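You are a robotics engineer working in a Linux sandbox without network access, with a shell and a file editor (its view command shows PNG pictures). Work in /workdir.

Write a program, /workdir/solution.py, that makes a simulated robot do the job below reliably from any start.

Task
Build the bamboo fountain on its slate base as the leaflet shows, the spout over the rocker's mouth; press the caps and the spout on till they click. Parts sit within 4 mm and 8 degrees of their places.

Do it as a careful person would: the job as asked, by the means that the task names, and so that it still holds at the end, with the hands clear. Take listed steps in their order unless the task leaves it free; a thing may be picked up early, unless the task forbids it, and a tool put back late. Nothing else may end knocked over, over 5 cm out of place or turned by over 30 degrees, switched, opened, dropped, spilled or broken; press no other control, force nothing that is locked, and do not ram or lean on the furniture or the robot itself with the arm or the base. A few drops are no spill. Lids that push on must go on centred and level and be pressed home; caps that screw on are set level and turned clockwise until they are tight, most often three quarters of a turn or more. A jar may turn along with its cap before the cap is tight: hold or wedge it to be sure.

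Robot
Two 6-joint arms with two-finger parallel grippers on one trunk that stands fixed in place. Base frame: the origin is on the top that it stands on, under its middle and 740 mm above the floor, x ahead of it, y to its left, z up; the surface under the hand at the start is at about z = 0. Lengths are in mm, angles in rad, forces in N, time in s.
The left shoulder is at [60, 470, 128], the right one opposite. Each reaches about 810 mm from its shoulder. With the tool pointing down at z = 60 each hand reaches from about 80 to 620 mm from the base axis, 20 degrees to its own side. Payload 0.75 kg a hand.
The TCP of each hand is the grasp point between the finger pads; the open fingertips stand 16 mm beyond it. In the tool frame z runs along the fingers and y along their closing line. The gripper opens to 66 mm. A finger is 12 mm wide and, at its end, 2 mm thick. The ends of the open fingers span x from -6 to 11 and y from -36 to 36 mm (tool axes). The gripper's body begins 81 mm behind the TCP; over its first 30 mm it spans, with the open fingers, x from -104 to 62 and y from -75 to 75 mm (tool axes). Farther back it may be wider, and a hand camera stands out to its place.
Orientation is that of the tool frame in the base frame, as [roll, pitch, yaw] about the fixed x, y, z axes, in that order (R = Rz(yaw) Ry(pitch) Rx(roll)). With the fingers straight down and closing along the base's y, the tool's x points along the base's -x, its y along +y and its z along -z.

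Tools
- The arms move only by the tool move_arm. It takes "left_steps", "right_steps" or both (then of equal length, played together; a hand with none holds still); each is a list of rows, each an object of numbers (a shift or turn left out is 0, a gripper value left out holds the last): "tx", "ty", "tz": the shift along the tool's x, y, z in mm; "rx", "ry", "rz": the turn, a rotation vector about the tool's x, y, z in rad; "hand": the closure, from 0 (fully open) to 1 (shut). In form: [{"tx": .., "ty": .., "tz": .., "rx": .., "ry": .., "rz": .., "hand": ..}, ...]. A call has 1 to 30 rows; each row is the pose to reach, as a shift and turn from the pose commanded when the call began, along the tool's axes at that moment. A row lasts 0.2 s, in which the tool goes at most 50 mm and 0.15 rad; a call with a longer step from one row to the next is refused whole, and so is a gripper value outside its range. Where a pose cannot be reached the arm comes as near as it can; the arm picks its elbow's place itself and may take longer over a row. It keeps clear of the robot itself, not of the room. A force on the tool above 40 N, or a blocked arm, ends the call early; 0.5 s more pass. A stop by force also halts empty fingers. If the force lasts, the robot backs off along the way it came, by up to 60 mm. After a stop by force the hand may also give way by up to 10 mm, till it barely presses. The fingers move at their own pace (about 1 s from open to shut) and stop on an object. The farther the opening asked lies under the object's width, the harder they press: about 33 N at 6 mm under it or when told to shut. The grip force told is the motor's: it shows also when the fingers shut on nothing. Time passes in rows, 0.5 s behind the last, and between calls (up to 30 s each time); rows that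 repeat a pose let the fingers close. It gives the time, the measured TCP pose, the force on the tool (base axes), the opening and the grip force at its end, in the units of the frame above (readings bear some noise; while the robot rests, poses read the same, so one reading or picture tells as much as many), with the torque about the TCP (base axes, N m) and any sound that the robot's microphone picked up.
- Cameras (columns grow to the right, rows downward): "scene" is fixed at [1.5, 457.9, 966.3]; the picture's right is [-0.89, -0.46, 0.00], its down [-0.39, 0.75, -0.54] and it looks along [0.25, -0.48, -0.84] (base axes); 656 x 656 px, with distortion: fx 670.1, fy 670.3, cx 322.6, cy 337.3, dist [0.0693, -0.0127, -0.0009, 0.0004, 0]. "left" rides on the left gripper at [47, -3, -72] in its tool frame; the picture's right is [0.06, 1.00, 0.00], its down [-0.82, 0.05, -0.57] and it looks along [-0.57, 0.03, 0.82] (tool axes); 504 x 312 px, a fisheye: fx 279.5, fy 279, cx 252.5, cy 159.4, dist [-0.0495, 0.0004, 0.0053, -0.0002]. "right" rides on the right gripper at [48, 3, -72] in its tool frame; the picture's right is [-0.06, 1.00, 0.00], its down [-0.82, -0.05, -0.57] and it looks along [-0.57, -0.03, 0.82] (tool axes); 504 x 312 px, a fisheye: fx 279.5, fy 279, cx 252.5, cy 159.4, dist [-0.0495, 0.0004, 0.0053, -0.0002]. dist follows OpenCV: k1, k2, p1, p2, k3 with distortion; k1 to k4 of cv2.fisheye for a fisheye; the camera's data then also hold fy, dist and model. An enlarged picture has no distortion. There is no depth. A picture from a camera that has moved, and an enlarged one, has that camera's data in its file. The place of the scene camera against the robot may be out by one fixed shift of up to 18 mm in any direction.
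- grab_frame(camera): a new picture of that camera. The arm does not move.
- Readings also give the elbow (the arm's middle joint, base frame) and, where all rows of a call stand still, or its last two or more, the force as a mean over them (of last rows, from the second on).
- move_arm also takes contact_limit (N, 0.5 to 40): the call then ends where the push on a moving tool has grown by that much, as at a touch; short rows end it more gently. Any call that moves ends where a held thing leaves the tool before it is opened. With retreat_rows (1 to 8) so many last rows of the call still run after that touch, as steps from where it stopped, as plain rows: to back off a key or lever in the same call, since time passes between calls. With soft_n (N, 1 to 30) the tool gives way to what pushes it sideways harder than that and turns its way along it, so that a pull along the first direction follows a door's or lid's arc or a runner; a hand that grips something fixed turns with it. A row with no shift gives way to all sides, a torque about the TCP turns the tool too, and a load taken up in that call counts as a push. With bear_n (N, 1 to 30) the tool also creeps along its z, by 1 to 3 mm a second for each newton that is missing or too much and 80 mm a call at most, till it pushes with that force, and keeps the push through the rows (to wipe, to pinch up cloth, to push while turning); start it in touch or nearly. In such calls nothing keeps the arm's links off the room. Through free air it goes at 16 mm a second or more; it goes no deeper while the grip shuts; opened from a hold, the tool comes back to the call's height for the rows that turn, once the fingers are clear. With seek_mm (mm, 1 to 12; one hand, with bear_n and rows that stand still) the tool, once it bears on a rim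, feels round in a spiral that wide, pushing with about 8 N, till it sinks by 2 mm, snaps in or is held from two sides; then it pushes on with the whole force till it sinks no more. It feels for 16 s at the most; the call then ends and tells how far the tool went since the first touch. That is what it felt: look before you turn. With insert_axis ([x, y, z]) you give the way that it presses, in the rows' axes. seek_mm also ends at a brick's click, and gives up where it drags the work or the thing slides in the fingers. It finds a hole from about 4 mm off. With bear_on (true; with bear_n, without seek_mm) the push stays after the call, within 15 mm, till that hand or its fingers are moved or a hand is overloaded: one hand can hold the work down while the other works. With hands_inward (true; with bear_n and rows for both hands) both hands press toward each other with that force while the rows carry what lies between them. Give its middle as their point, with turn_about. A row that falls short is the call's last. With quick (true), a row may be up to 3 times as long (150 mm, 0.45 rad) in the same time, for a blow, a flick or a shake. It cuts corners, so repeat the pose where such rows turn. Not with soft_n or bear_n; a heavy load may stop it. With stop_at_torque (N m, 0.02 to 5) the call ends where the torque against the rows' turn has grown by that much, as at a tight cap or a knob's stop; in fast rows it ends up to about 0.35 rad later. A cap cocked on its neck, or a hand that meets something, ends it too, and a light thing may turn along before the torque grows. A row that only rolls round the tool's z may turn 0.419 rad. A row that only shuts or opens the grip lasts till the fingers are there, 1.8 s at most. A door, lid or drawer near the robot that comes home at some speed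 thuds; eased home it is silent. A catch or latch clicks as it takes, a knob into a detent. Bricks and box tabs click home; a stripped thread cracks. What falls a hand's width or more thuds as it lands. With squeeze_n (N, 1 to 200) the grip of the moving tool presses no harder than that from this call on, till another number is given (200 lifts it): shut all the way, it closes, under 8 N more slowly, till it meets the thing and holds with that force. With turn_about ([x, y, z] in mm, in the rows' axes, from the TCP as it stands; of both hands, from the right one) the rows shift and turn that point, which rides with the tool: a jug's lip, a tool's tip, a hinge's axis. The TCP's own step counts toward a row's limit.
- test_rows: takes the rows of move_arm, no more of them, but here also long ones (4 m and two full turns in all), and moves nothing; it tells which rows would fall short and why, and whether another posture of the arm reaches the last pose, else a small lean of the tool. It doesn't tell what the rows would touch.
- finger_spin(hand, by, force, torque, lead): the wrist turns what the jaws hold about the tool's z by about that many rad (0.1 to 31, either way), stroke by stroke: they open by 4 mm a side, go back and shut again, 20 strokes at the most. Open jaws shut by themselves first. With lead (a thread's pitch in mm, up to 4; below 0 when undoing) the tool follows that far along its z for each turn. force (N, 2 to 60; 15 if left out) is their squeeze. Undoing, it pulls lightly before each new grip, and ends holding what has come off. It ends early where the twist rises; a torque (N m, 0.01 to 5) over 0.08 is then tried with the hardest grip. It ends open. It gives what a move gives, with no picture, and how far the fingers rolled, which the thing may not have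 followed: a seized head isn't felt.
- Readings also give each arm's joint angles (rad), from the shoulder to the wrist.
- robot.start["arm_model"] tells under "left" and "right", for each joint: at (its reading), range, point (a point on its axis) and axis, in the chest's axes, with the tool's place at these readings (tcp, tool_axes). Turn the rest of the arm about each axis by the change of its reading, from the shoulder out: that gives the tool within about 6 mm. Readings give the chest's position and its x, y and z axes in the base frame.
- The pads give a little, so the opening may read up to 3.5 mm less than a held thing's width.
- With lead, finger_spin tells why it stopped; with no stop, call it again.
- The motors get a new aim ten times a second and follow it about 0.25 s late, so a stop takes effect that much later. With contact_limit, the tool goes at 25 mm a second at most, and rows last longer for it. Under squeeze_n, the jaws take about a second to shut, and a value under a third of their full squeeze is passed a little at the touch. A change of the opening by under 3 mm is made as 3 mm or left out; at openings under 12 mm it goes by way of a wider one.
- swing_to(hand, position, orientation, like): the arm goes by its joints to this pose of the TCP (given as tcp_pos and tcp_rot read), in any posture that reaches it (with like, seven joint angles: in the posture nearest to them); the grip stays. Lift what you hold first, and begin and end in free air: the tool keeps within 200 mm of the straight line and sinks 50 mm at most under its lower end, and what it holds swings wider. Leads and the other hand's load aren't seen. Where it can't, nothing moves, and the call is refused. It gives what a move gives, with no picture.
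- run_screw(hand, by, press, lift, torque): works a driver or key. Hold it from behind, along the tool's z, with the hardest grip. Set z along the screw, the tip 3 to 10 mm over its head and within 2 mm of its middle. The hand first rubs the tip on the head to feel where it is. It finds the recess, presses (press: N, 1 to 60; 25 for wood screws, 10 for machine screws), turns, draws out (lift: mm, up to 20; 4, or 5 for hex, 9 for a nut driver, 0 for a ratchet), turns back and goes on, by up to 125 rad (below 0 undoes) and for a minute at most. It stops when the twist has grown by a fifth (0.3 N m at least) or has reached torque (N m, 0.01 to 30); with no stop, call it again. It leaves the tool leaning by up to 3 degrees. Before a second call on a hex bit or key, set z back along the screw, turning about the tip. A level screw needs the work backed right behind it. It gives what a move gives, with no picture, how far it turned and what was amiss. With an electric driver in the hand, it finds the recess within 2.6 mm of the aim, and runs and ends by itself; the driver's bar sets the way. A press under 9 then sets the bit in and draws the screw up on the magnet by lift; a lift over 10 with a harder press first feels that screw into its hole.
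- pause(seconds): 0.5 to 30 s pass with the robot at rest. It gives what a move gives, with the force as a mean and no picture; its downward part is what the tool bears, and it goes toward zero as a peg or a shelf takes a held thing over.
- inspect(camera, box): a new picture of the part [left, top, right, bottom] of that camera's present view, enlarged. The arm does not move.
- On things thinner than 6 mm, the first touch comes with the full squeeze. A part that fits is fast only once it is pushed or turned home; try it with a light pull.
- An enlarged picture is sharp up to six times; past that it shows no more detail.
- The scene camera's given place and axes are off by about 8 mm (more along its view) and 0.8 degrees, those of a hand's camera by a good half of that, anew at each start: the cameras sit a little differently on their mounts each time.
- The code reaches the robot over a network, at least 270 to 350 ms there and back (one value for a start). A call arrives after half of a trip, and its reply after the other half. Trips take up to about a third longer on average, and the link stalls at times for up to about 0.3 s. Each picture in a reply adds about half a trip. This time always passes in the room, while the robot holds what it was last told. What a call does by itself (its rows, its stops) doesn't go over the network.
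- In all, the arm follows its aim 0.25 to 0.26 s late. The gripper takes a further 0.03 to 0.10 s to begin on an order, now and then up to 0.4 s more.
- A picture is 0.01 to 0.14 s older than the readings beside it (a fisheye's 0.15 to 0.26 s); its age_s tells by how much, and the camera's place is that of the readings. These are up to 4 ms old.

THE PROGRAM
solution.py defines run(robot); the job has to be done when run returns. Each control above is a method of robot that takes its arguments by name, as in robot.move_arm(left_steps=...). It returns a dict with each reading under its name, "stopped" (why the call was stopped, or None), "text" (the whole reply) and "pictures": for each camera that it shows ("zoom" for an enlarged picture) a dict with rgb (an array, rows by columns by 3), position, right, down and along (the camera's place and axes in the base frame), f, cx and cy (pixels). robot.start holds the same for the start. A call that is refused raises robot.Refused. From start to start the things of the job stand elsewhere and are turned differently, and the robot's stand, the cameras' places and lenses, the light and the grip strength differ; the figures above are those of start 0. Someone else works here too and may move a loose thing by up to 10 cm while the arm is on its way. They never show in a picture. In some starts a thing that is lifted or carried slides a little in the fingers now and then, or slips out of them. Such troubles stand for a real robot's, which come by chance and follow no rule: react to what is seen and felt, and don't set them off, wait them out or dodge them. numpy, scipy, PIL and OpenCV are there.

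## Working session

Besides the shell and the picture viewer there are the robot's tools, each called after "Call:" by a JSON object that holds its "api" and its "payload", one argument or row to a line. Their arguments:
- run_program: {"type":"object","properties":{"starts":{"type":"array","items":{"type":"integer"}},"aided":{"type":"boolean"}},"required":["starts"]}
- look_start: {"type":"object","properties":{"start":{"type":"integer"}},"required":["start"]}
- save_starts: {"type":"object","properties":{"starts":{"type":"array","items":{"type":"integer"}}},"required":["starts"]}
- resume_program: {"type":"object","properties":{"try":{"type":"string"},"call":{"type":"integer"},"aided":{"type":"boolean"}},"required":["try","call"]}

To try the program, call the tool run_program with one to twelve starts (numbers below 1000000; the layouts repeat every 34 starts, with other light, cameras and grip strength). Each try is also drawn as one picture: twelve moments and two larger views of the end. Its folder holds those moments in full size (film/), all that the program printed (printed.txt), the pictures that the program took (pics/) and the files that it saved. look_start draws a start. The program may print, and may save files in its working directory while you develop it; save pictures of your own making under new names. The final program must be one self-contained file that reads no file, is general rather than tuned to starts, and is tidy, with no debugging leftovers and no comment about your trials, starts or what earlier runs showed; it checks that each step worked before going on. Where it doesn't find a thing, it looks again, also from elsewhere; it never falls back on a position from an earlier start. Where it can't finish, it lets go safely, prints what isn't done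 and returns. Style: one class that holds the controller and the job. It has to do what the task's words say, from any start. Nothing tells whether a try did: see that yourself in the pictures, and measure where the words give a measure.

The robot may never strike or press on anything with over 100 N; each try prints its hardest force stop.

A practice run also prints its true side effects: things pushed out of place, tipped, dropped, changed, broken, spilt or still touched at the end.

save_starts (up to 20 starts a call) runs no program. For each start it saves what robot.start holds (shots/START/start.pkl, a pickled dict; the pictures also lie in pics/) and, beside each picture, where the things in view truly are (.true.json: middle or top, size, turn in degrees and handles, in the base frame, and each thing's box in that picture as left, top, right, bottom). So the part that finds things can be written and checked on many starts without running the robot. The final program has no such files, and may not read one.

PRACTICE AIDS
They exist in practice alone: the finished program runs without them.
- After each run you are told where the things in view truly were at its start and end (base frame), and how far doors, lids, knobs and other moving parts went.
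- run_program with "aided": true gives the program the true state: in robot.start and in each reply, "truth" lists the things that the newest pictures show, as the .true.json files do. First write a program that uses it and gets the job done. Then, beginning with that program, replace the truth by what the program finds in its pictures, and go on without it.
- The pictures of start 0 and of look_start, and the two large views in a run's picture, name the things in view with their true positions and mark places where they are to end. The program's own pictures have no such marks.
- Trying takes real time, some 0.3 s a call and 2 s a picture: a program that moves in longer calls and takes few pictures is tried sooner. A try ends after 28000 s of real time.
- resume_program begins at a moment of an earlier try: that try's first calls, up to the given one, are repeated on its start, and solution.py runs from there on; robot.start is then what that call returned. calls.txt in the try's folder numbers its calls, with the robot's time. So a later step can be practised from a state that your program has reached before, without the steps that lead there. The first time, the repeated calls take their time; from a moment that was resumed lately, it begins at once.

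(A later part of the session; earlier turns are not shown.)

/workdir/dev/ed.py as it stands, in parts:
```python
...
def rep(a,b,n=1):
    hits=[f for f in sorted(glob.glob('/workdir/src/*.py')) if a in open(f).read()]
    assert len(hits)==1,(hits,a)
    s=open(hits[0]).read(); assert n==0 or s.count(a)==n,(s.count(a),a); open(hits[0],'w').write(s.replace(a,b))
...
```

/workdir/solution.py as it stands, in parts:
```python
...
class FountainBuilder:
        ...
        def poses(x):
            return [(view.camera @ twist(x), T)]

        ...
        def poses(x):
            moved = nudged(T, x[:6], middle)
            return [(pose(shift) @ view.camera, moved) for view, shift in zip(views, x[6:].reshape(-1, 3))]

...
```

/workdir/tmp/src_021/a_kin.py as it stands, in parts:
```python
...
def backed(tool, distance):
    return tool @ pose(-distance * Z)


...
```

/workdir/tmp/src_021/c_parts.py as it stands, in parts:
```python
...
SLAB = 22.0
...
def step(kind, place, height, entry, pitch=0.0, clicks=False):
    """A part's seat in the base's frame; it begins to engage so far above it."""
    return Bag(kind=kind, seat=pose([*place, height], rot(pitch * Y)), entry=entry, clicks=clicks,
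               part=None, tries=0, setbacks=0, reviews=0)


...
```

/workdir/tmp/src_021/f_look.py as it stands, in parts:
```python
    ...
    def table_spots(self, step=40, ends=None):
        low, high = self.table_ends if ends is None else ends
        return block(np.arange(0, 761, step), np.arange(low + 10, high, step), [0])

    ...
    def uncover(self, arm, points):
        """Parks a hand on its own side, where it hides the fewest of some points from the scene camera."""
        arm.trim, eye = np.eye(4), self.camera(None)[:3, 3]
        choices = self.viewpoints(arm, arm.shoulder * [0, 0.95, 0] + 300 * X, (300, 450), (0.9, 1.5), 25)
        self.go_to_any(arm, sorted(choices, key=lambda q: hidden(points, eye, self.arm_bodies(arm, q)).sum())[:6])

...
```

```bash
cd /workdir && sed -n 1800,2140p solution.py
```

```text
        tool = T @ hold.tool
        tool = raised(tool, max(0, 2 - apply(tool, hand_points(carry.take_opening)[0])[:, 2].min()))
        self.slide(arm, backed(tool, 40), opening=carry.take_opening)
        self.settle(arm, backed(tool, 40), tolerance=2.5)
        self.slide(arm, backed(tool, 1), 12)
        self.settle(arm, tool, tolerance=1.2)
        grip = inv(self.tool(arm)) @ T
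        self.grip(arm, 0)
        if not -5 < arm.opening - hold.width < 4:
            raise Setback(f"the fingers missed the {part.kind.name}")
        arm.held, arm.grip, arm.width = part, pose(-apply(grip @ hold.tool, PAD)[1] * Y) @ grip, arm.opening
        self.withdraw(arm, raised(self.tool(arm), 38), 12)
        self.check_load(arm)
        return True

    def check_load(self, arm):
        if arm.opening < arm.width - 6:
            raise Setback(f"the {arm.held.kind.name} slipped out of the fingers")

    def load_pose(self, arm):
        return self.tool(arm) @ arm.grip

    def tool_for(self, arm, T):
        """The tool pose that puts the held part at T."""
        return T @ inv(arm.grip)

    def watch_load(self, carry):
        """Sees how the part lies in the fingers, and checks that it can be set in like that."""
        arm = carry.arm
        self.check_load(arm)
        if not self.locate_load(arm):
            self.change_view(self.other(arm), self.load_pose(arm))
            if not self.locate_load(arm):
                return
        tool = self.tool_for(arm, carry.end)
        slide = untwist(arm.grip @ carry.hold.tool)
        if np.linalg.norm(slide * np.repeat([1, 60], 3)) > 6:
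            postures = [self.posture(arm, way) for way in (tool, raised(tool, carry.entry + 12), backed(tool, 40))]
            if any(q is None or self.gap(arm, q, carry.put_opening, self.obstacles()) < -2 for q in postures):
                raise Setback(f"the {arm.held.kind.name} has shifted in the fingers")

    def align(self, carry, T, tip, tolerance):
        """Brings the held part to a pose, most exactly at one of its points, by sight."""
        arm, held_up = carry.arm, 0
        for _ in range(4):
            self.settle(arm, self.tool_for(arm, T), apply(arm.grip, tip), tolerance)
            self.watch_load(carry)
            miss = apply(self.load_pose(arm), tip) - apply(T, tip)
            if np.linalg.norm(miss * [1, 1, 0.3]) < 1.4 * tolerance and alike(arm.held.kind, self.load_pose(arm), T, 9, 0.04 * tolerance):
                break
            held_up += miss[2] > 4.5 * tolerance
            if held_up > 1:
                raise Setback(f"something is in the way of the {arm.held.kind.name}")

    def lower(self, arm, goal, catches):
        """Lowers the held part straight down to its goal, in short steps at the heights where it may catch.

        Where it does catch, the hand circles a little."""
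        def sink(ways, pace):
            path = [self.posture(arm, self.tool_for(arm, pose(way) @ goal)) for way in ways]
            if any(q is None for q in path):
                raise Setback(f"the {arm.side} arm cannot reach")
            self.follow(arm, path, pace, free=False)
            return self.load_pose(arm)[2, 3] - goal[2, 3]

        aim = height = self.load_pose(arm)[2, 3] - goal[2, 3]
        while aim > -3 and height - aim < (4.5 if arm.force[2] > 10 else 8.5):
            free = min([aim - catch - 2 for catch in catches if height > catch - 4] + [aim - 2, 18])
            aim = max(aim - max(free, 4), -3)
            height = sink([aim * Z], 25)
            if height - aim > 3.5 and any(-4 < height - catch < 2.5 for catch in catches if catch):
                height = sink([*circle(2.5, aim, count=8), aim * Z], 2.5)

    def let_go(self, arm, opening):
        """Opens the fingers and backs away along them."""
        if arm.held:
            arm.held.T, arm.held = self.load_pose(arm), None
        self.grip(arm, opening)
        self.withdraw(arm, backed(self.tool(arm), STANDOFF), 16)
        self.grip(arm, SPAN)

    def put(self, carry):
        """Carries the held part over its goal and sets it in."""
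        arm, goal, kind = carry.arm, carry.end, carry.part.kind
        tip, catches = np.zeros(3) if carry.entry else kind.form.centre, [carry.entry]
        if carry.final and kind is RAIL:
            tip, catches = apply(inv(goal) @ self.base.T, [*CANE_HOLES[0], goal[2, 3]]), [carry.entry - 18 * k for k in range(4)]
        if carry.final and kind is ROCKER:
            goal = goal @ pose(R=rot(-0.04 * Y))
        arm.trim, self.clicked, self.presses = np.eye(4), False, 0
        self.travel(arm, self.posture(arm, self.tool_for(arm, raised(goal, carry.entry + 22))))
        self.watch_load(carry)
        for _ in range(5):
            self.slide(arm, self.tool_for(arm, raised(goal, carry.entry + 12)))
            self.align(carry, raised(goal, carry.entry + 6), tip, 1.0 if carry.entry else 3.0)
            self.lower(arm, goal, catches)
            if carry.entry and self.load_pose(arm)[2, 3] - goal[2, 3] < min(catches) - 2.5:
                self.locate_load(arm)
            height = self.load_pose(arm)[2, 3] - goal[2, 3]
            if not carry.entry or self.clicked or height < min(catches) - 3.5:
                if arm.force[2] > 6:
                    self.relax(arm)
                return self.let_go(arm, carry.put_opening)
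            self.withdraw(arm, raised(self.tool(arm), carry.entry + 10 - height), 12)
        raise Setback(f"the {kind.name} does not go in")

    def push(self, arm, point):
        """Bears straight down at a point, firmly and then ever harder till something has clicked; then eases off."""
        top = self.tool(arm)
        for force in (9, 14, 19, 23, 27, 31, 34):
            sunk = top[2, 3] - self.tool(arm)[2, 3]
            q = self.posture(arm, raised(top, -sunk))
            if q is None or self.clicked and force > 28 or sunk > 14:
                break
            frames = chain(np.zeros(3), q + arm.errors[:6])
            load = torques(frames, apply(frames.tool @ inv(top), point), -force * Z)
            command = self.command_for(arm, q, np.tanh(load * GIVE / 0.01)) + GIVE * load
            self.play(arm, np.linspace(arm.command, command, 3)[1:])
        self.relax(arm)

    def touch(self, part, point, shifts, leans):
        """Sets the shut fingertips just over a point of a part, in a posture in which they can go on by one of some shifts."""
        tools = np.array([pose(point, rot(k * np.pi / 8 * Z) @ rot((np.pi + lean) * Y)) @ pose(-TIP) for k in range(16) for lean in leans])
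        choices = [(cost + 8 * (1 + tool[2, 2]) + np.linalg.norm(self.tool(arm)[:3, 3] - point) / 1500
                    + self.random.uniform(0, 0.2), arm, tool)
                   for arm in self.arms for cost, tool in zip(self.reach_costs(arm, tools, 30), tools) if np.isfinite(cost)]
        for shift, (_, arm, tool) in itertools.product(shifts, sorted(choices, key=lambda choice: choice[0])):
            if all(self.room_at(arm, way, 0, 30, self.obstacles(part))[0] < 1 for way in (tool, pose(shift) @ tool)):
                break
        else:
            raise Setback(f"no hand can get at the {part.kind.name}")
        self.make_way(arm, [raised(tool, STANDOFF), tool, pose(shift) @ tool], apply(part.T, part.kind.skin[::6]))
        self.travel(arm, self.posture(arm, raised(tool, 35)), 0)
        self.grip(arm, 0)
        self.locate(part, part.T, arm, seated=True)
        self.slide(arm, raised(tool, 8))
        self.settle(arm, raised(tool, 6), TIP, 1.5)
        return arm, tool, shift

    def press(self, part, step):
        """Presses a part that sits loosely on its place home."""
        top = apply(raised(self.goal_of(step), 1), part.kind.form.points[:, 2].max() * Z)
        top[2] = max(top[2], apply(part.T, part.kind.form.points)[:, 2].max())
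        arm, tool, _ = self.touch(part, top, [-5 * Z], np.linspace(-0.3, 0.3, 5))
        self.slide(arm, raised(tool, -3), 2, free=False)
        self.push(arm, top)
        self.presses += 1
        self.withdraw(arm, raised(tool, 50), 12)
        self.grip(arm, SPAN)
        self.follow_up(part, self.goal_of(step), arm)

    def drag(self, part):
        """Draws a low part that no hand can grip over the table, to where it has more room."""
        points, obstacles = apply(part.T, part.kind.skin), self.obstacles(part)

        def cost(way):
            gaps = [clearance(points + share * way, 0, obstacles[:-1], 80) for share in (0.3, 0.6, 1)]
            return 40 * min(self.taking_cost(Bag(kind=part.kind, T=pose(way) @ part.T), obstacles), 5) - sum(gaps) - 50 * min(*gaps, 0)

        shifts = sorted(circle(55, count=16), key=cost)
        top = apply(part.T, part.kind.form.centre + 13 * X * (part.kind is RAIL))
        top[2] = points[:, 2].max()
        arm, tool, shift = self.touch(part, top, shifts[:5], np.linspace(-0.45, 0.45, 7))
        unloaded = arm.force[2]
        for height in np.arange(3, -10, -1.5):
            self.slide(arm, raised(tool, height), free=False)
            if arm.force[2] > unloaded + 8:
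                break
        self.follow(arm, self.line(arm, raised(tool, height), pose(shift) @ raised(tool, height), 3)[0] or [arm.q], 8, free=False)
        self.withdraw(arm, pose(shift) @ raised(tool, STANDOFF), 12)
        self.grip(arm, SPAN)
        part.T = pose(shift) @ part.T
        self.follow_up(part, part.T, arm)

    def make_way(self, arm, tools, points):
        """Parks the other hand clear of an arm's coming tool poses, with its camera on some points."""
        busy = [arm.q] + [self.posture(arm, tool) for tool in tools]
        self.watch(self.other(arm), points, [q for q in busy if q is not None])

    def bring(self, carry):
        """Makes one carry, and looks at what came of it."""
        arm, part = carry.arm, carry.part
        tools = [T @ carry.hold.tool for T in (carry.start, carry.end)]
        self.make_way(arm, [*(backed(tool, STANDOFF) for tool in tools), *tools, raised(tools[1], carry.entry + 5)],
                      apply(raised(carry.end, carry.entry + 5), part.kind.skin[::6]))
        if arm.held or self.take(carry):
            self.put(carry)
            self.follow_up(part, carry.end, arm)

    def rests_at(self, part, guesses, worker):
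        """Sees whether a part rests at about one of some poses. Till it shows at the first, it is looked at from elsewhere too."""
        found = False
        for attempt, guess in enumerate(guesses):
            if attempt:
                self.change_view(worker, guess)
            T = self.locate(part, guess, worker, len(guesses) > 1)
            if T is not None:
                part.T, found = T, True
                if alike(part.kind, T, guesses[0], *SEATED):
                    break
        return found

    def follow_up(self, part, meant, worker):
        """Sees where a part has come to rest."""
        if not self.rests_at(part, [meant, part.T, meant] if beside(self.base, part) < 0 else [meant], worker):
            self.find_again([part])

    def trace(self, part, worker):
        """Looks for a part that has left the fingers; over the base it may have fallen into its place."""
        step = self.due()
        if step and step.kind is part.kind and beside(self.base, part) < 20:
            part.T = raised(self.goal_of(step), step.entry)
            self.follow_up(part, self.goal_of(step), worker)
        else:
            self.find_again([part])

    # ------------------------------------------------------------ the job

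    def due(self):
        """The first step that is not done, or None."""
        return next((step for step in self.steps if not step.part), None)

    def advance(self, step):
        """Does the next thing that a step needs."""
        kind, goal = step.kind, self.goal_of(step)
        held = [arm.held for arm in self.arms if arm.held]
        done = [other for other in self.steps if other.part]
        part = min((part for part in self.loose_parts() if part.kind is kind), key=lambda part: offset(kind, part.T, goal)[0], default=None)
        home = not step.clicks or self.clicked and self.presses > 0
        if held:
            self.move_one(held, step, aside=step.setbacks % 2 == 0)
        elif step.reviews < step.setbacks // 2:
            step.reviews += 1
            if part and beside(self.base, part) > 0:
                self.find_again([part])
            if done:
                self.review(done)
        elif part is None:
            if self.search([kind]):
                raise Setback(f"the {kind.name} was not found")
        elif not home and self.presses < 2 and alike(kind, part.T, raised(goal, 2.5), 4.5, SEATED[1] if self.clicked else SQUARE):
            self.press(part, step)
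        elif home and alike(kind, part.T, goal, *(CLICKED_ON if kind is CAP else SEATED)):
            part.built, step.part, self.clicked, self.presses = True, part, False, 0
        else:
            first = step.setbacks < 2 and step.tries < 12 and self.hindrance() or part
            near = [other for other in self.loose_parts() if other is not first and apart(other, first) < 70]
            self.move_one([first, *sorted(near, key=lambda other: apart(other, first))], step)

    def move_one(self, parts, step, aside=False):
        """Carries the first of some parts for which there is a way; failing that, drags the first into the open."""
        carry = next(filter(None, (self.plan(part, step, aside) for part in parts)), None)
        if carry:
            self.bring(carry)
        elif apply(parts[0].T, parts[0].kind.skin)[:, 2].max() < 60 and not any(arm.held for arm in self.arms):
            self.drag(parts[0])
        else:
            raise Setback(f"no hand can bring the {step.kind.name}")

    def recover(self):
        """Gets the hands clear after a setback, and looks for a part that has been lost."""
        for arm in self.arms:
            part = arm.held
            if part:
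                self.withdraw(arm, raised(self.tool(arm), 25), 12)
                self.grip(arm, 0)
                part.T = self.load_pose(arm)
                if arm.opening > arm.width - 6:
                    continue
            if part or self.tool(arm)[2, 3] < CRUISE_HEIGHT + 15:
                self.let_go(arm, min(max(arm.opening, arm.width if part else 0) + 15, SPAN))
            if part:
                self.trace(part, arm)

    def assemble(self):
        """Works at the first step that is not done, till all are or one has been tried too often."""
        upset = False
        while (step := self.due()) and step.tries < 24 and step.setbacks < 7:
            step.tries += 1
            try:
                if upset:
                    self.recover()
                upset = False
                self.advance(step)
                if all(other.part for other in self.steps):
                    self.review(self.steps)
            except (Setback, self.robot.Refused) as setback:
                print(f"Setback: {setback}")
                step.setbacks, upset = step.setbacks + 1, True

    def review(self, steps):
        """Looks the parts of finished steps over, and reopens the steps whose parts are out of place."""
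        points = np.vstack([apply(self.goal_of(step), step.kind.skin[::25]) for step in steps])
        for arm in self.arms:
            self.watch(arm, points, [self.other(arm).q])
        views, amiss, lost = self.close_views(points, 25), [], []
        for step in steps:
            T = self.locate(step.part, self.goal_of(step), self.arms[0], True, views)
            self.arms[0].trim = np.eye(4)
            if T is None or not alike(step.kind, T, self.goal_of(step), *SEATED):
                amiss.append(step)
        for step in amiss:
            part, goal = step.part, self.goal_of(step)
            if not self.rests_at(part, [goal, part.T, goal], min(self.arms, key=lambda arm: np.linalg.norm(arm.shoulder - goal[:3, 3]))):
                lost.append(part)
            elif not alike(step.kind, part.T, goal, *(CLICKED_ON if step.kind is CAP else SEATED)):
                part.built, step.part = False, None
        if lost:
            self.find_again(lost)

    def leave(self):
        """Sets down what a hand still holds, and takes both hands clear."""
        for arm in self.arms:
            try:
                if arm.held:
                    carry = self.plan(arm.held, self.steps[0], aside=True)
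                    if carry:
                        self.put(carry)
                    else:
                        self.lower(arm, raised(self.load_pose(arm), -self.load_pose(arm)[2, 3]), range(0, 400, 4))
                        self.let_go(arm, SPAN)
                self.recover()
                self.uncover(arm, self.table_spots(ends=(-250, 250)))
            except (Setback, self.robot.Refused) as setback:
                print(f"Setback: {setback}")

    def build(self):
        try:
            self.survey()
            self.assemble()
        except (Setback, self.robot.Refused) as setback:
            print(f"Setback: {setback}")
        self.leave()
        undone = [step.kind.name for step in self.steps if not step.part]
        print("Not in place: " + ", ".join(undone) if undone else "The fountain is built.")


def run(robot):
    FountainBuilder(robot).build()
```

```bash
cd /workdir/dev && cat ed.py | head -30; python - <<'E'
from ed import rep
rep('''            if most_shown > 0.85:
                break
            for arm in self.arms:
                self.uncover(arm, middle)
''','''            if most_shown > 0.85:
                break
            if not self.base and attempt == 2:
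                middle = self.table_spots(100) + SLAB * Z
            for arm in self.arms:
                self.uncover(arm, middle)
''')
rep('''        most_shown = 0
        for _ in range(5):''','''        most_shown = 0
        for attempt in range(5):''')
rep('''            except (Setback, self.robot.Refused) as setback:
                print(f"Setback: {setback}")
                step.setbacks''','''            except Exception as setback:
                print(f"Setback: {setback}")
                step.setbacks''')
rep('''                self.uncover(arm, self.table_spots(ends=(-250, 250)))
            except (Setback, self.robot.Refused) as setback:''','''                self.uncover(arm, self.table_spots(ends=(-250, 250)))
            except Exception as setback:''')
E
cd /workdir; grep -n "Refused" -B4 -A3 src/*.py; cat src/y_dev.py | head -120; cat src/z_run.py
```

```text
import glob
def rep(a,b,n=1):
    hits=[f for f in sorted(glob.glob('/workdir/src/*.py')) if a in open(f).read()]
    assert len(hits)==1,(hits,a)
    s=open(hits[0]).read(); assert n==0 or s.count(a)==n,(s.count(a),a); open(hits[0],'w').write(s.replace(a,b))
def func(name,new):
    """replace a whole function or method"""
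    import re
    for f in sorted(glob.glob('/workdir/src/*.py')):
        L=open(f).read().split('\n')
        for i,l in enumerate(L):
            m=re.match(r'( *)def %s\('%name,l)
            if m and len(m[1])==len(new.lstrip('\n'))-len(new.lstrip()) or m and not new:
                j=i+1
                while j<len(L) and (not L[j].strip() or L[j].startswith(m[1]+' ')): j+=1
                while not L[j-1].strip(): j-=1
                if not new:
                    while not L[i-1].strip(): i-=1
                open(f,'w').write('\n'.join(L[:i]+(new.strip('\n').split('\n') if new else [])+L[j:])); return
    raise KeyError(name)
src/i_job.py-446-                upset = False
src/i_job.py-447-                self.advance(step)
src/i_job.py-448-                if all(other.part for other in self.steps):
src/i_job.py-449-                    self.review(self.steps)
src/i_job.py:450:            except (Setback, self.robot.Refused) as setback:
src/i_job.py-451-                print(f"Setback: {setback}")
src/i_job.py-452-                self.dev("SETBACK", setback)  #dev
src/i_job.py-453-                step.setbacks, upset = step.setbacks + 1, True
--
src/i_job.py-485-                        self.lower(arm, raised(self.load_pose(arm), -self.load_pose(arm)[2, 3]), range(0, 400, 4))
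src/i_job.py-486-                        self.let_go(arm, SPAN)
src/i_job.py-487-                self.recover()
src/i_job.py-488-                self.uncover(arm, self.table_spots(ends=(-250, 250)))
src/i_job.py:489:            except (Setback, self.robot.Refused) as setback:
src/i_job.py-490-                print(f"Setback: {setback}")
src/i_job.py-491-
src/i_job.py-492-    def build(self):
src/i_job.py-493-        try:
src/i_job.py-494-            self.survey()
src/i_job.py-495-            self.assemble()
src/i_job.py:496:        except (Setback, self.robot.Refused) as setback:
src/i_job.py-497-            print(f"Setback: {setback}")
src/i_job.py-498-        self.leave()
src/i_job.py-499-        undone = [step.kind.name for step in self.steps if not step.part]

    #dev-begin
    dev_miss = []
    dev_count = 0
    dev_looks = 0

    dev_drops = None

    def dev_drop(self, arm, goal):
        if "truth" not in self.robot.start or goal is None:
            return
        rng = np.random.default_rng(int(abs(np.sum(self.lenses["scene"]["position"])) * 10) + self.dev_count * (self.dev_drops is not None))
        if self.dev_drops is None:
            self.dev_drops = set(rng.choice([0, 2, 4, 5, 6, 7, 8, 9, 10, 11, 12, 13, 14], 4, replace=False).tolist())
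        index = [s.part is None for s in self.steps].index(True)
        if index in self.dev_drops and np.linalg.norm((self.tool(arm, goal) @ arm.grip - self.goal_of(self.due()))[:2, 3]) < 5:
            self.dev_drops.remove(index)
            path = subdivided([arm.q, *self.route(arm, goal, arm.opening)], 20)
            self.follow(arm, path[1:])
            self.locate_load(arm)
            self.slide(arm, self.tool_for(arm, raised(self.goal_of(self.due()), self.due().entry + 10)))
            self.dev("NOTE DROP", arm.held.kind.name, self.load_pose(arm)[:3, 3].round())
            self.grip(arm, min(arm.opening + 12, SPAN))
            self.grip(arm, 0)

    def dev_views(self, views):
        forms = [PLINTH, MAST, UPPER_LINK, LOWER_LINK, WRIST, PALM, FINGERTIP, FINGER_ROOT]
        return [dict(number=v.number, f=v.f, cx=v.centre[0] + .35, cy=v.centre[1] + .35, camera=v.camera, balance=v.balance, arm=v.arm,
                     robot=[([f is g for g in forms].index(True), v.camera @ T, m) for f, T, m in v.robot]) for v in views]

    def dev_fit(self, views, without, worker):
        import pickle, sys
        f = sys._getframe(2)
        arms = [(a.held, a.sights) for a in self.arms]
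        held = [bool(a.held) for a in self.arms]
        for a in self.arms: a.held, a.sights = None, [0] * 11
        pickle.dump(dict(n=self.dev_count + 1, state=self.dev_state(), views=self.dev_views(views), who=f.f_code.co_name, held=held, T=f.f_locals.get("T"), seated=f.f_locals.get("seated"),
                         part=[t is without for t in self.things].index(True), worker=worker), open("fits.pkl", "ab"))
        for a, (h, s) in zip(self.arms, arms): a.held, a.sights = h, s

    def dev(self, *a):
        import time
        np.set_printoptions(precision=3, suppress=True, linewidth=220)
        print("[%6.1f c%4.0f]" % (self.reply["time_s"], time.process_time()), *[round(float(k), 2) if isinstance(k, (float, np.floating)) else k for k in a],
              file=open("log.txt", "a"))

    def dev_move(self, arm, was, batch):
        import sys
        f, names = sys._getframe(2), []
        while f and len(names) < 3:
            names.append(f.f_code.co_name)
            f = f.f_back
        print(self.reply["time_s"], arm.side, "/".join(names), len(batch), int(bool(arm.held)), *np.round(np.r_[was, batch[-1], arm.q, arm.lead.ravel(), backward(arm.shoulder, arm.read)], 5), *self.reply[arm.side + "_force"], arm.opening, file=open("moves.txt", "a"))

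    def dev_reply(self, arm):
        extra = [l for l in self.reply["text"].split("\n") if not l.startswith(("time_s", "left_", "right_", "left joints allow", "right joints allow", "chest", "stops so far", "hardest press"))]
        if extra or self.reply["stopped"]:
            self.dev("   reply:", arm.side, self.reply["stopped"], extra, arm.q)

    def dev_show(self, name, views, result, pairs=None):
        self.dev_count += 1
        ims = []
        for k, view in enumerate(views):
            im = view.rgb.copy()
            for l in ([result.lines[k]] if pairs is None else [l for l, p in zip(result.lines, pairs) if p[0] is view]):
                if len(l.at):
                    ok = ((abs(l.offset) < np.maximum(1.2, .6 * l.zoom)[:, None]) * l.strength).max(1) > .1
                    u = (l.pixels + .5).astype(int)
                    im[u[:, 1], u[:, 0]] = np.where(ok[:, None], [0, 255, 255], [255, 0, 0])
            ims.append(cv2.copyMakeBorder(im, 0, 656 - len(im), 0, 0, 0))
        cv2.imwrite("v%03d_%s.jpg" % (self.dev_count, name.replace(" ", "_")), np.hstack(ims)[:, :, ::-1], [cv2.IMWRITE_JPEG_QUALITY, 92, cv2.IMWRITE_JPEG_SAMPLING_FACTOR, cv2.IMWRITE_JPEG_SAMPLING_FACTOR_444])
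        self.dev("  v%03d" % self.dev_count, name, " ".join("%.2f/%d" % (l.match, l.seen) for l in result.lines[:4]), "strain", result.strain)

    def dev_findings(self, findings):
        self.dev("  findings", len(findings))
        self.last_findings = findings

    def dev_found(self, f):
        self.dev("found", f.kind.name, np.round(apply(f.T, f.kind.form.centre), 1), "z", np.round(f.T[:3, 2], 2), "fill", f.fill, "match", f.match, "shown", f.shown)

    def dev_state(self):
        import copy
        return {k: v for k, v in vars(self).items() if k not in ("robot", "things", "base", "last_findings", "reply", "steps", "suspects", "lenses")}, \
            [dict(vars(t), kind=t.kind.name) for t in self.things]

    def dev_dump(self, kinds, views):
        import pickle, resource
        self.dev_count += 1
        self.dev("search", self.dev_count, len(views), "views; MB", resource.getrusage(0).ru_maxrss // 1000)
        pickle.dump((self.dev_state(), [k.name for k in kinds], self.dev_views(views)), open("search%03d.pkl" % self.dev_count, "wb"))
    #dev-end


def run(robot):
    FountainBuilder(robot).build()Traceback (most recent call last):
  File "<stdin>", line 16, in <module>
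  File "/workdir/dev/ed.py", line 4, in rep
    assert len(hits)==1,(hits,a)
           ^^^^^^^^^^^^
AssertionError: ([], '            except (Setback, self.robot.Refused) as setback:\n                print(f"Setback: {setback}")\n                step.setbacks')
```

```bash
cd /workdir && python - <<'E'
import ast,re,collections
s=open('solution.py').read()
t=ast.parse(s)
words=collections.Counter(re.findall(r'[A-Za-z_][A-Za-z_0-9]*',s))
for n in ast.walk(t):
    if isinstance(n,ast.FunctionDef):
        if words[n.name]<2: print('unused func',n.name)
        names=[x.id for x in ast.walk(n) if isinstance(x,ast.Name) and isinstance(x.ctx,ast.Load)]
        for a in n.args.args:
            if a.arg not in names and a.arg not in('self','_'): print('unused arg',n.name,a.arg)
        for x in ast.walk(n):
            if isinstance(x,ast.Name) and isinstance(x.ctx,ast.Store) and x.id not in names and x.id!='_': print('unused var',n.name,x.id)
for n in t.body:
    if isinstance(n,ast.Assign):
        for x in ast.walk(n):
            if isinstance(x,ast.Name) and isinstance(x.ctx,ast.Store) and words[x.id]<2: print('unused const',x.id)
attrs_load={x.attr for x in ast.walk(t) if isinstance(x,ast.Attribute) and isinstance(x.ctx,ast.Load)}
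for x in ast.walk(t):
    if isinstance(x,ast.Call) and getattr(x.func,'id','')in('Bag','bounded'):
        for k in x.keywords:
            if k.arg and k.arg not in attrs_load: print('unused field',k.arg,x.lineno)
    if isinstance(x,ast.Attribute) and isinstance(x.ctx,ast.Store) and x.attr not in attrs_load: print('unused attr',x.attr,x.lineno)
print(max(len(l) for l in s.splitlines()))
E
grep -n "\.index\b" solution.py; grep -n "#" solution.py | grep -v -- "-----"
```

```text
unused func __init__
unused field fill 1371
unused field fill 1353
144
1399:                    missing.pop([kind is other for other in missing].index(True))
90:STICTION = np.array([4.7, 10.5, 7, 0.7, 0.8, 4]) * 1e-3  # rad by which a joint trails its command
91:SAG = np.array([0, 2.9, 2.0, 20, 13, 0]) * 1e-3  # rad per N m of the arm's weight
92:GIVE = np.array([14, 3.3, 3.3, 30, 14, 50]) * 1e-3  # rad per N m of load
156:# An arm's errors: joint offsets, joint flex, the stand's shift and tilt, the camera's shift and turn.
159:GAZE = 0.45  # rad from the fingers' line to the middle of what the hand camera sees past them
343:KEEP_OUT = shape([lathe((100, -50), (113, 80))], spacing=50)  # round a plinth; the controller bars the hand from it
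546:# Log red/green, log blue/green and log green against the table's: their means and deviations.
807:CRUISE_HEIGHT = 185  # mm; a hand and its load cross the table above this
808:STANDOFF = 70  # mm from which the fingers go in straight
810:SEATED, CLICKED_ON = (3.5, 0.11), (6, 0.25)  # mm and rad by which a part in its place may seem to be off
811:SQUARE = 0.08  # rad by which a part may be turned when it is pressed on
1496:        self.floor = -6  # a grip that would graze the table is made that much higher
```

```bash
cd /workdir/dev && python - <<'E'
from ed import rep
rep('except (Setback, self.robot.Refused) as setback:','except Exception as setback:',3)
rep('T=T, fill=0, match=0','T=T, match=0')
rep('T=result.poses[0][1], fill=fill, match=match','T=result.poses[0][1], match=match')
rep('"fill", f.fill, ','')
rep('''zoom=view.f / np.maximum(local[:, 2], 1), index=keep,
               shown=len(keep) / max(whole, 1))''','''zoom=view.f / np.maximum(local[:, 2], 1), shown=len(keep) / max(whole, 1))''')
rep('''    covered, backed = np.zeros((2, len(keep)), bool)''','''    covered, inner = np.zeros((2, len(keep)), bool)''')
rep('backed |= np.isfinite(entry)','inner |= np.isfinite(entry)')
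rep('keep, backed = keep[~covered], backed[~covered]','keep, inner = keep[~covered], inner[~covered]')
rep('rim[keep] & ~backed','rim[keep] & ~inner')
E
cd /workdir; head -3 src/a_kin.py
python - <<'E'
p='/workdir/src/a_kin.py'
s=open(p).read()
if not s.startswith('"""'):
    s='''"""Builds the bamboo fountain on its slate base.

The arms are calibrated by sight against the base, and the parts are found by fitting their shapes to pictures.
Each part is then gripped, measured in the fingers, set in and looked at; the caps and the spout are pressed till they click."""

'''+s
    open(p,'w').write(s)
E
grep -n "\.fill\b\|\.index\b" src/*.py | cut -c1-160; python build.py final; grep -n "dev\b\|dev_\|truth" solution.py; grep -n "attempt == 2" -B22 -A8 solution.py; OMP_NUM_THREADS=1 python -c "
import time;t=time.time();import solution;print(time.time()-t)"
```

```text
import itertools
from types import SimpleNamespace as Bag

src/g_find.py:118:                    missing.pop([kind is other for other in missing].index(True))
src/y_dev.py:15:        index = [s.part is None for s in self.steps].index(True)
src/y_dev.py:29:                     robot=[([f is g for g in forms].index(True), v.camera @ T, m) for f, T, m in v.robot]) for v in views]
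src/y_dev.py:38:                         part=[t is without for t in self.things].index(True), worker=worker), open("fits.pkl", "ab"))
2144 lines
1188-    def find_base(self):
1189-        """Finds the slate base with the scene camera, and corrects that camera's pose by it."""
1190-        middle = block(range(220, 441, 55), range(-250, 251, 50), [SLAB])
1191-        most_shown = 0
1192-        for attempt in range(5):
1193-            for arm in self.arms:
1194-                self.watch(arm, middle, [self.other(arm).q])
1195-            view = self.look(None, middle, 120)
1196-            guesses = [T for _, T in self.proposals([view], [BASE])[:2]]
1197-            if guesses:
1198-                close = self.look(None, apply(guesses[0], BASE.form.points), 45)
1199-                results = [fit([(close, BASE.form, ())], lambda x, T=T: [(close.lens @ twist(x[:6]), T @ twist(x[6:]))],
1200-                               spread_of([8, 8, 14], [0.014] * 3, [40, 40, 0.01, 1e-5, 1e-5, 0.2]), (30, 20, 12, 8, 4, 2, 2))
1201-                           for T in guesses]
1202-                best = max(results, key=lambda result: result.lines[0].match)
1203-                (camera, T), line = best.poses[0], best.lines[0]
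1204-                shown = filled(close, camera, BASE.form, T, ())[0] * (line.match > 0.75)
1205-                if shown > most_shown:
1206-                    most_shown, self.base, self.scene_fix = shown, Bag(kind=BASE, T=T, built=True), camera @ inv(close.lens)
1207-                    middle = apply(T, block(range(-140, 141, 40), range(-80, 81, 40), [SLAB]))
1208-            if most_shown > 0.85:
1209-                break
1210:            if not self.base and attempt == 2:
1211-                middle = self.table_spots(100) + SLAB * Z
1212-            for arm in self.arms:
1213-                self.uncover(arm, middle)
1214-        if self.base is None:
1215-            raise Setback("the slate base was not found")
1216-        self.things.append(self.base)
1217-
1218-    def follow_base(self):
2.5469040870666504
```

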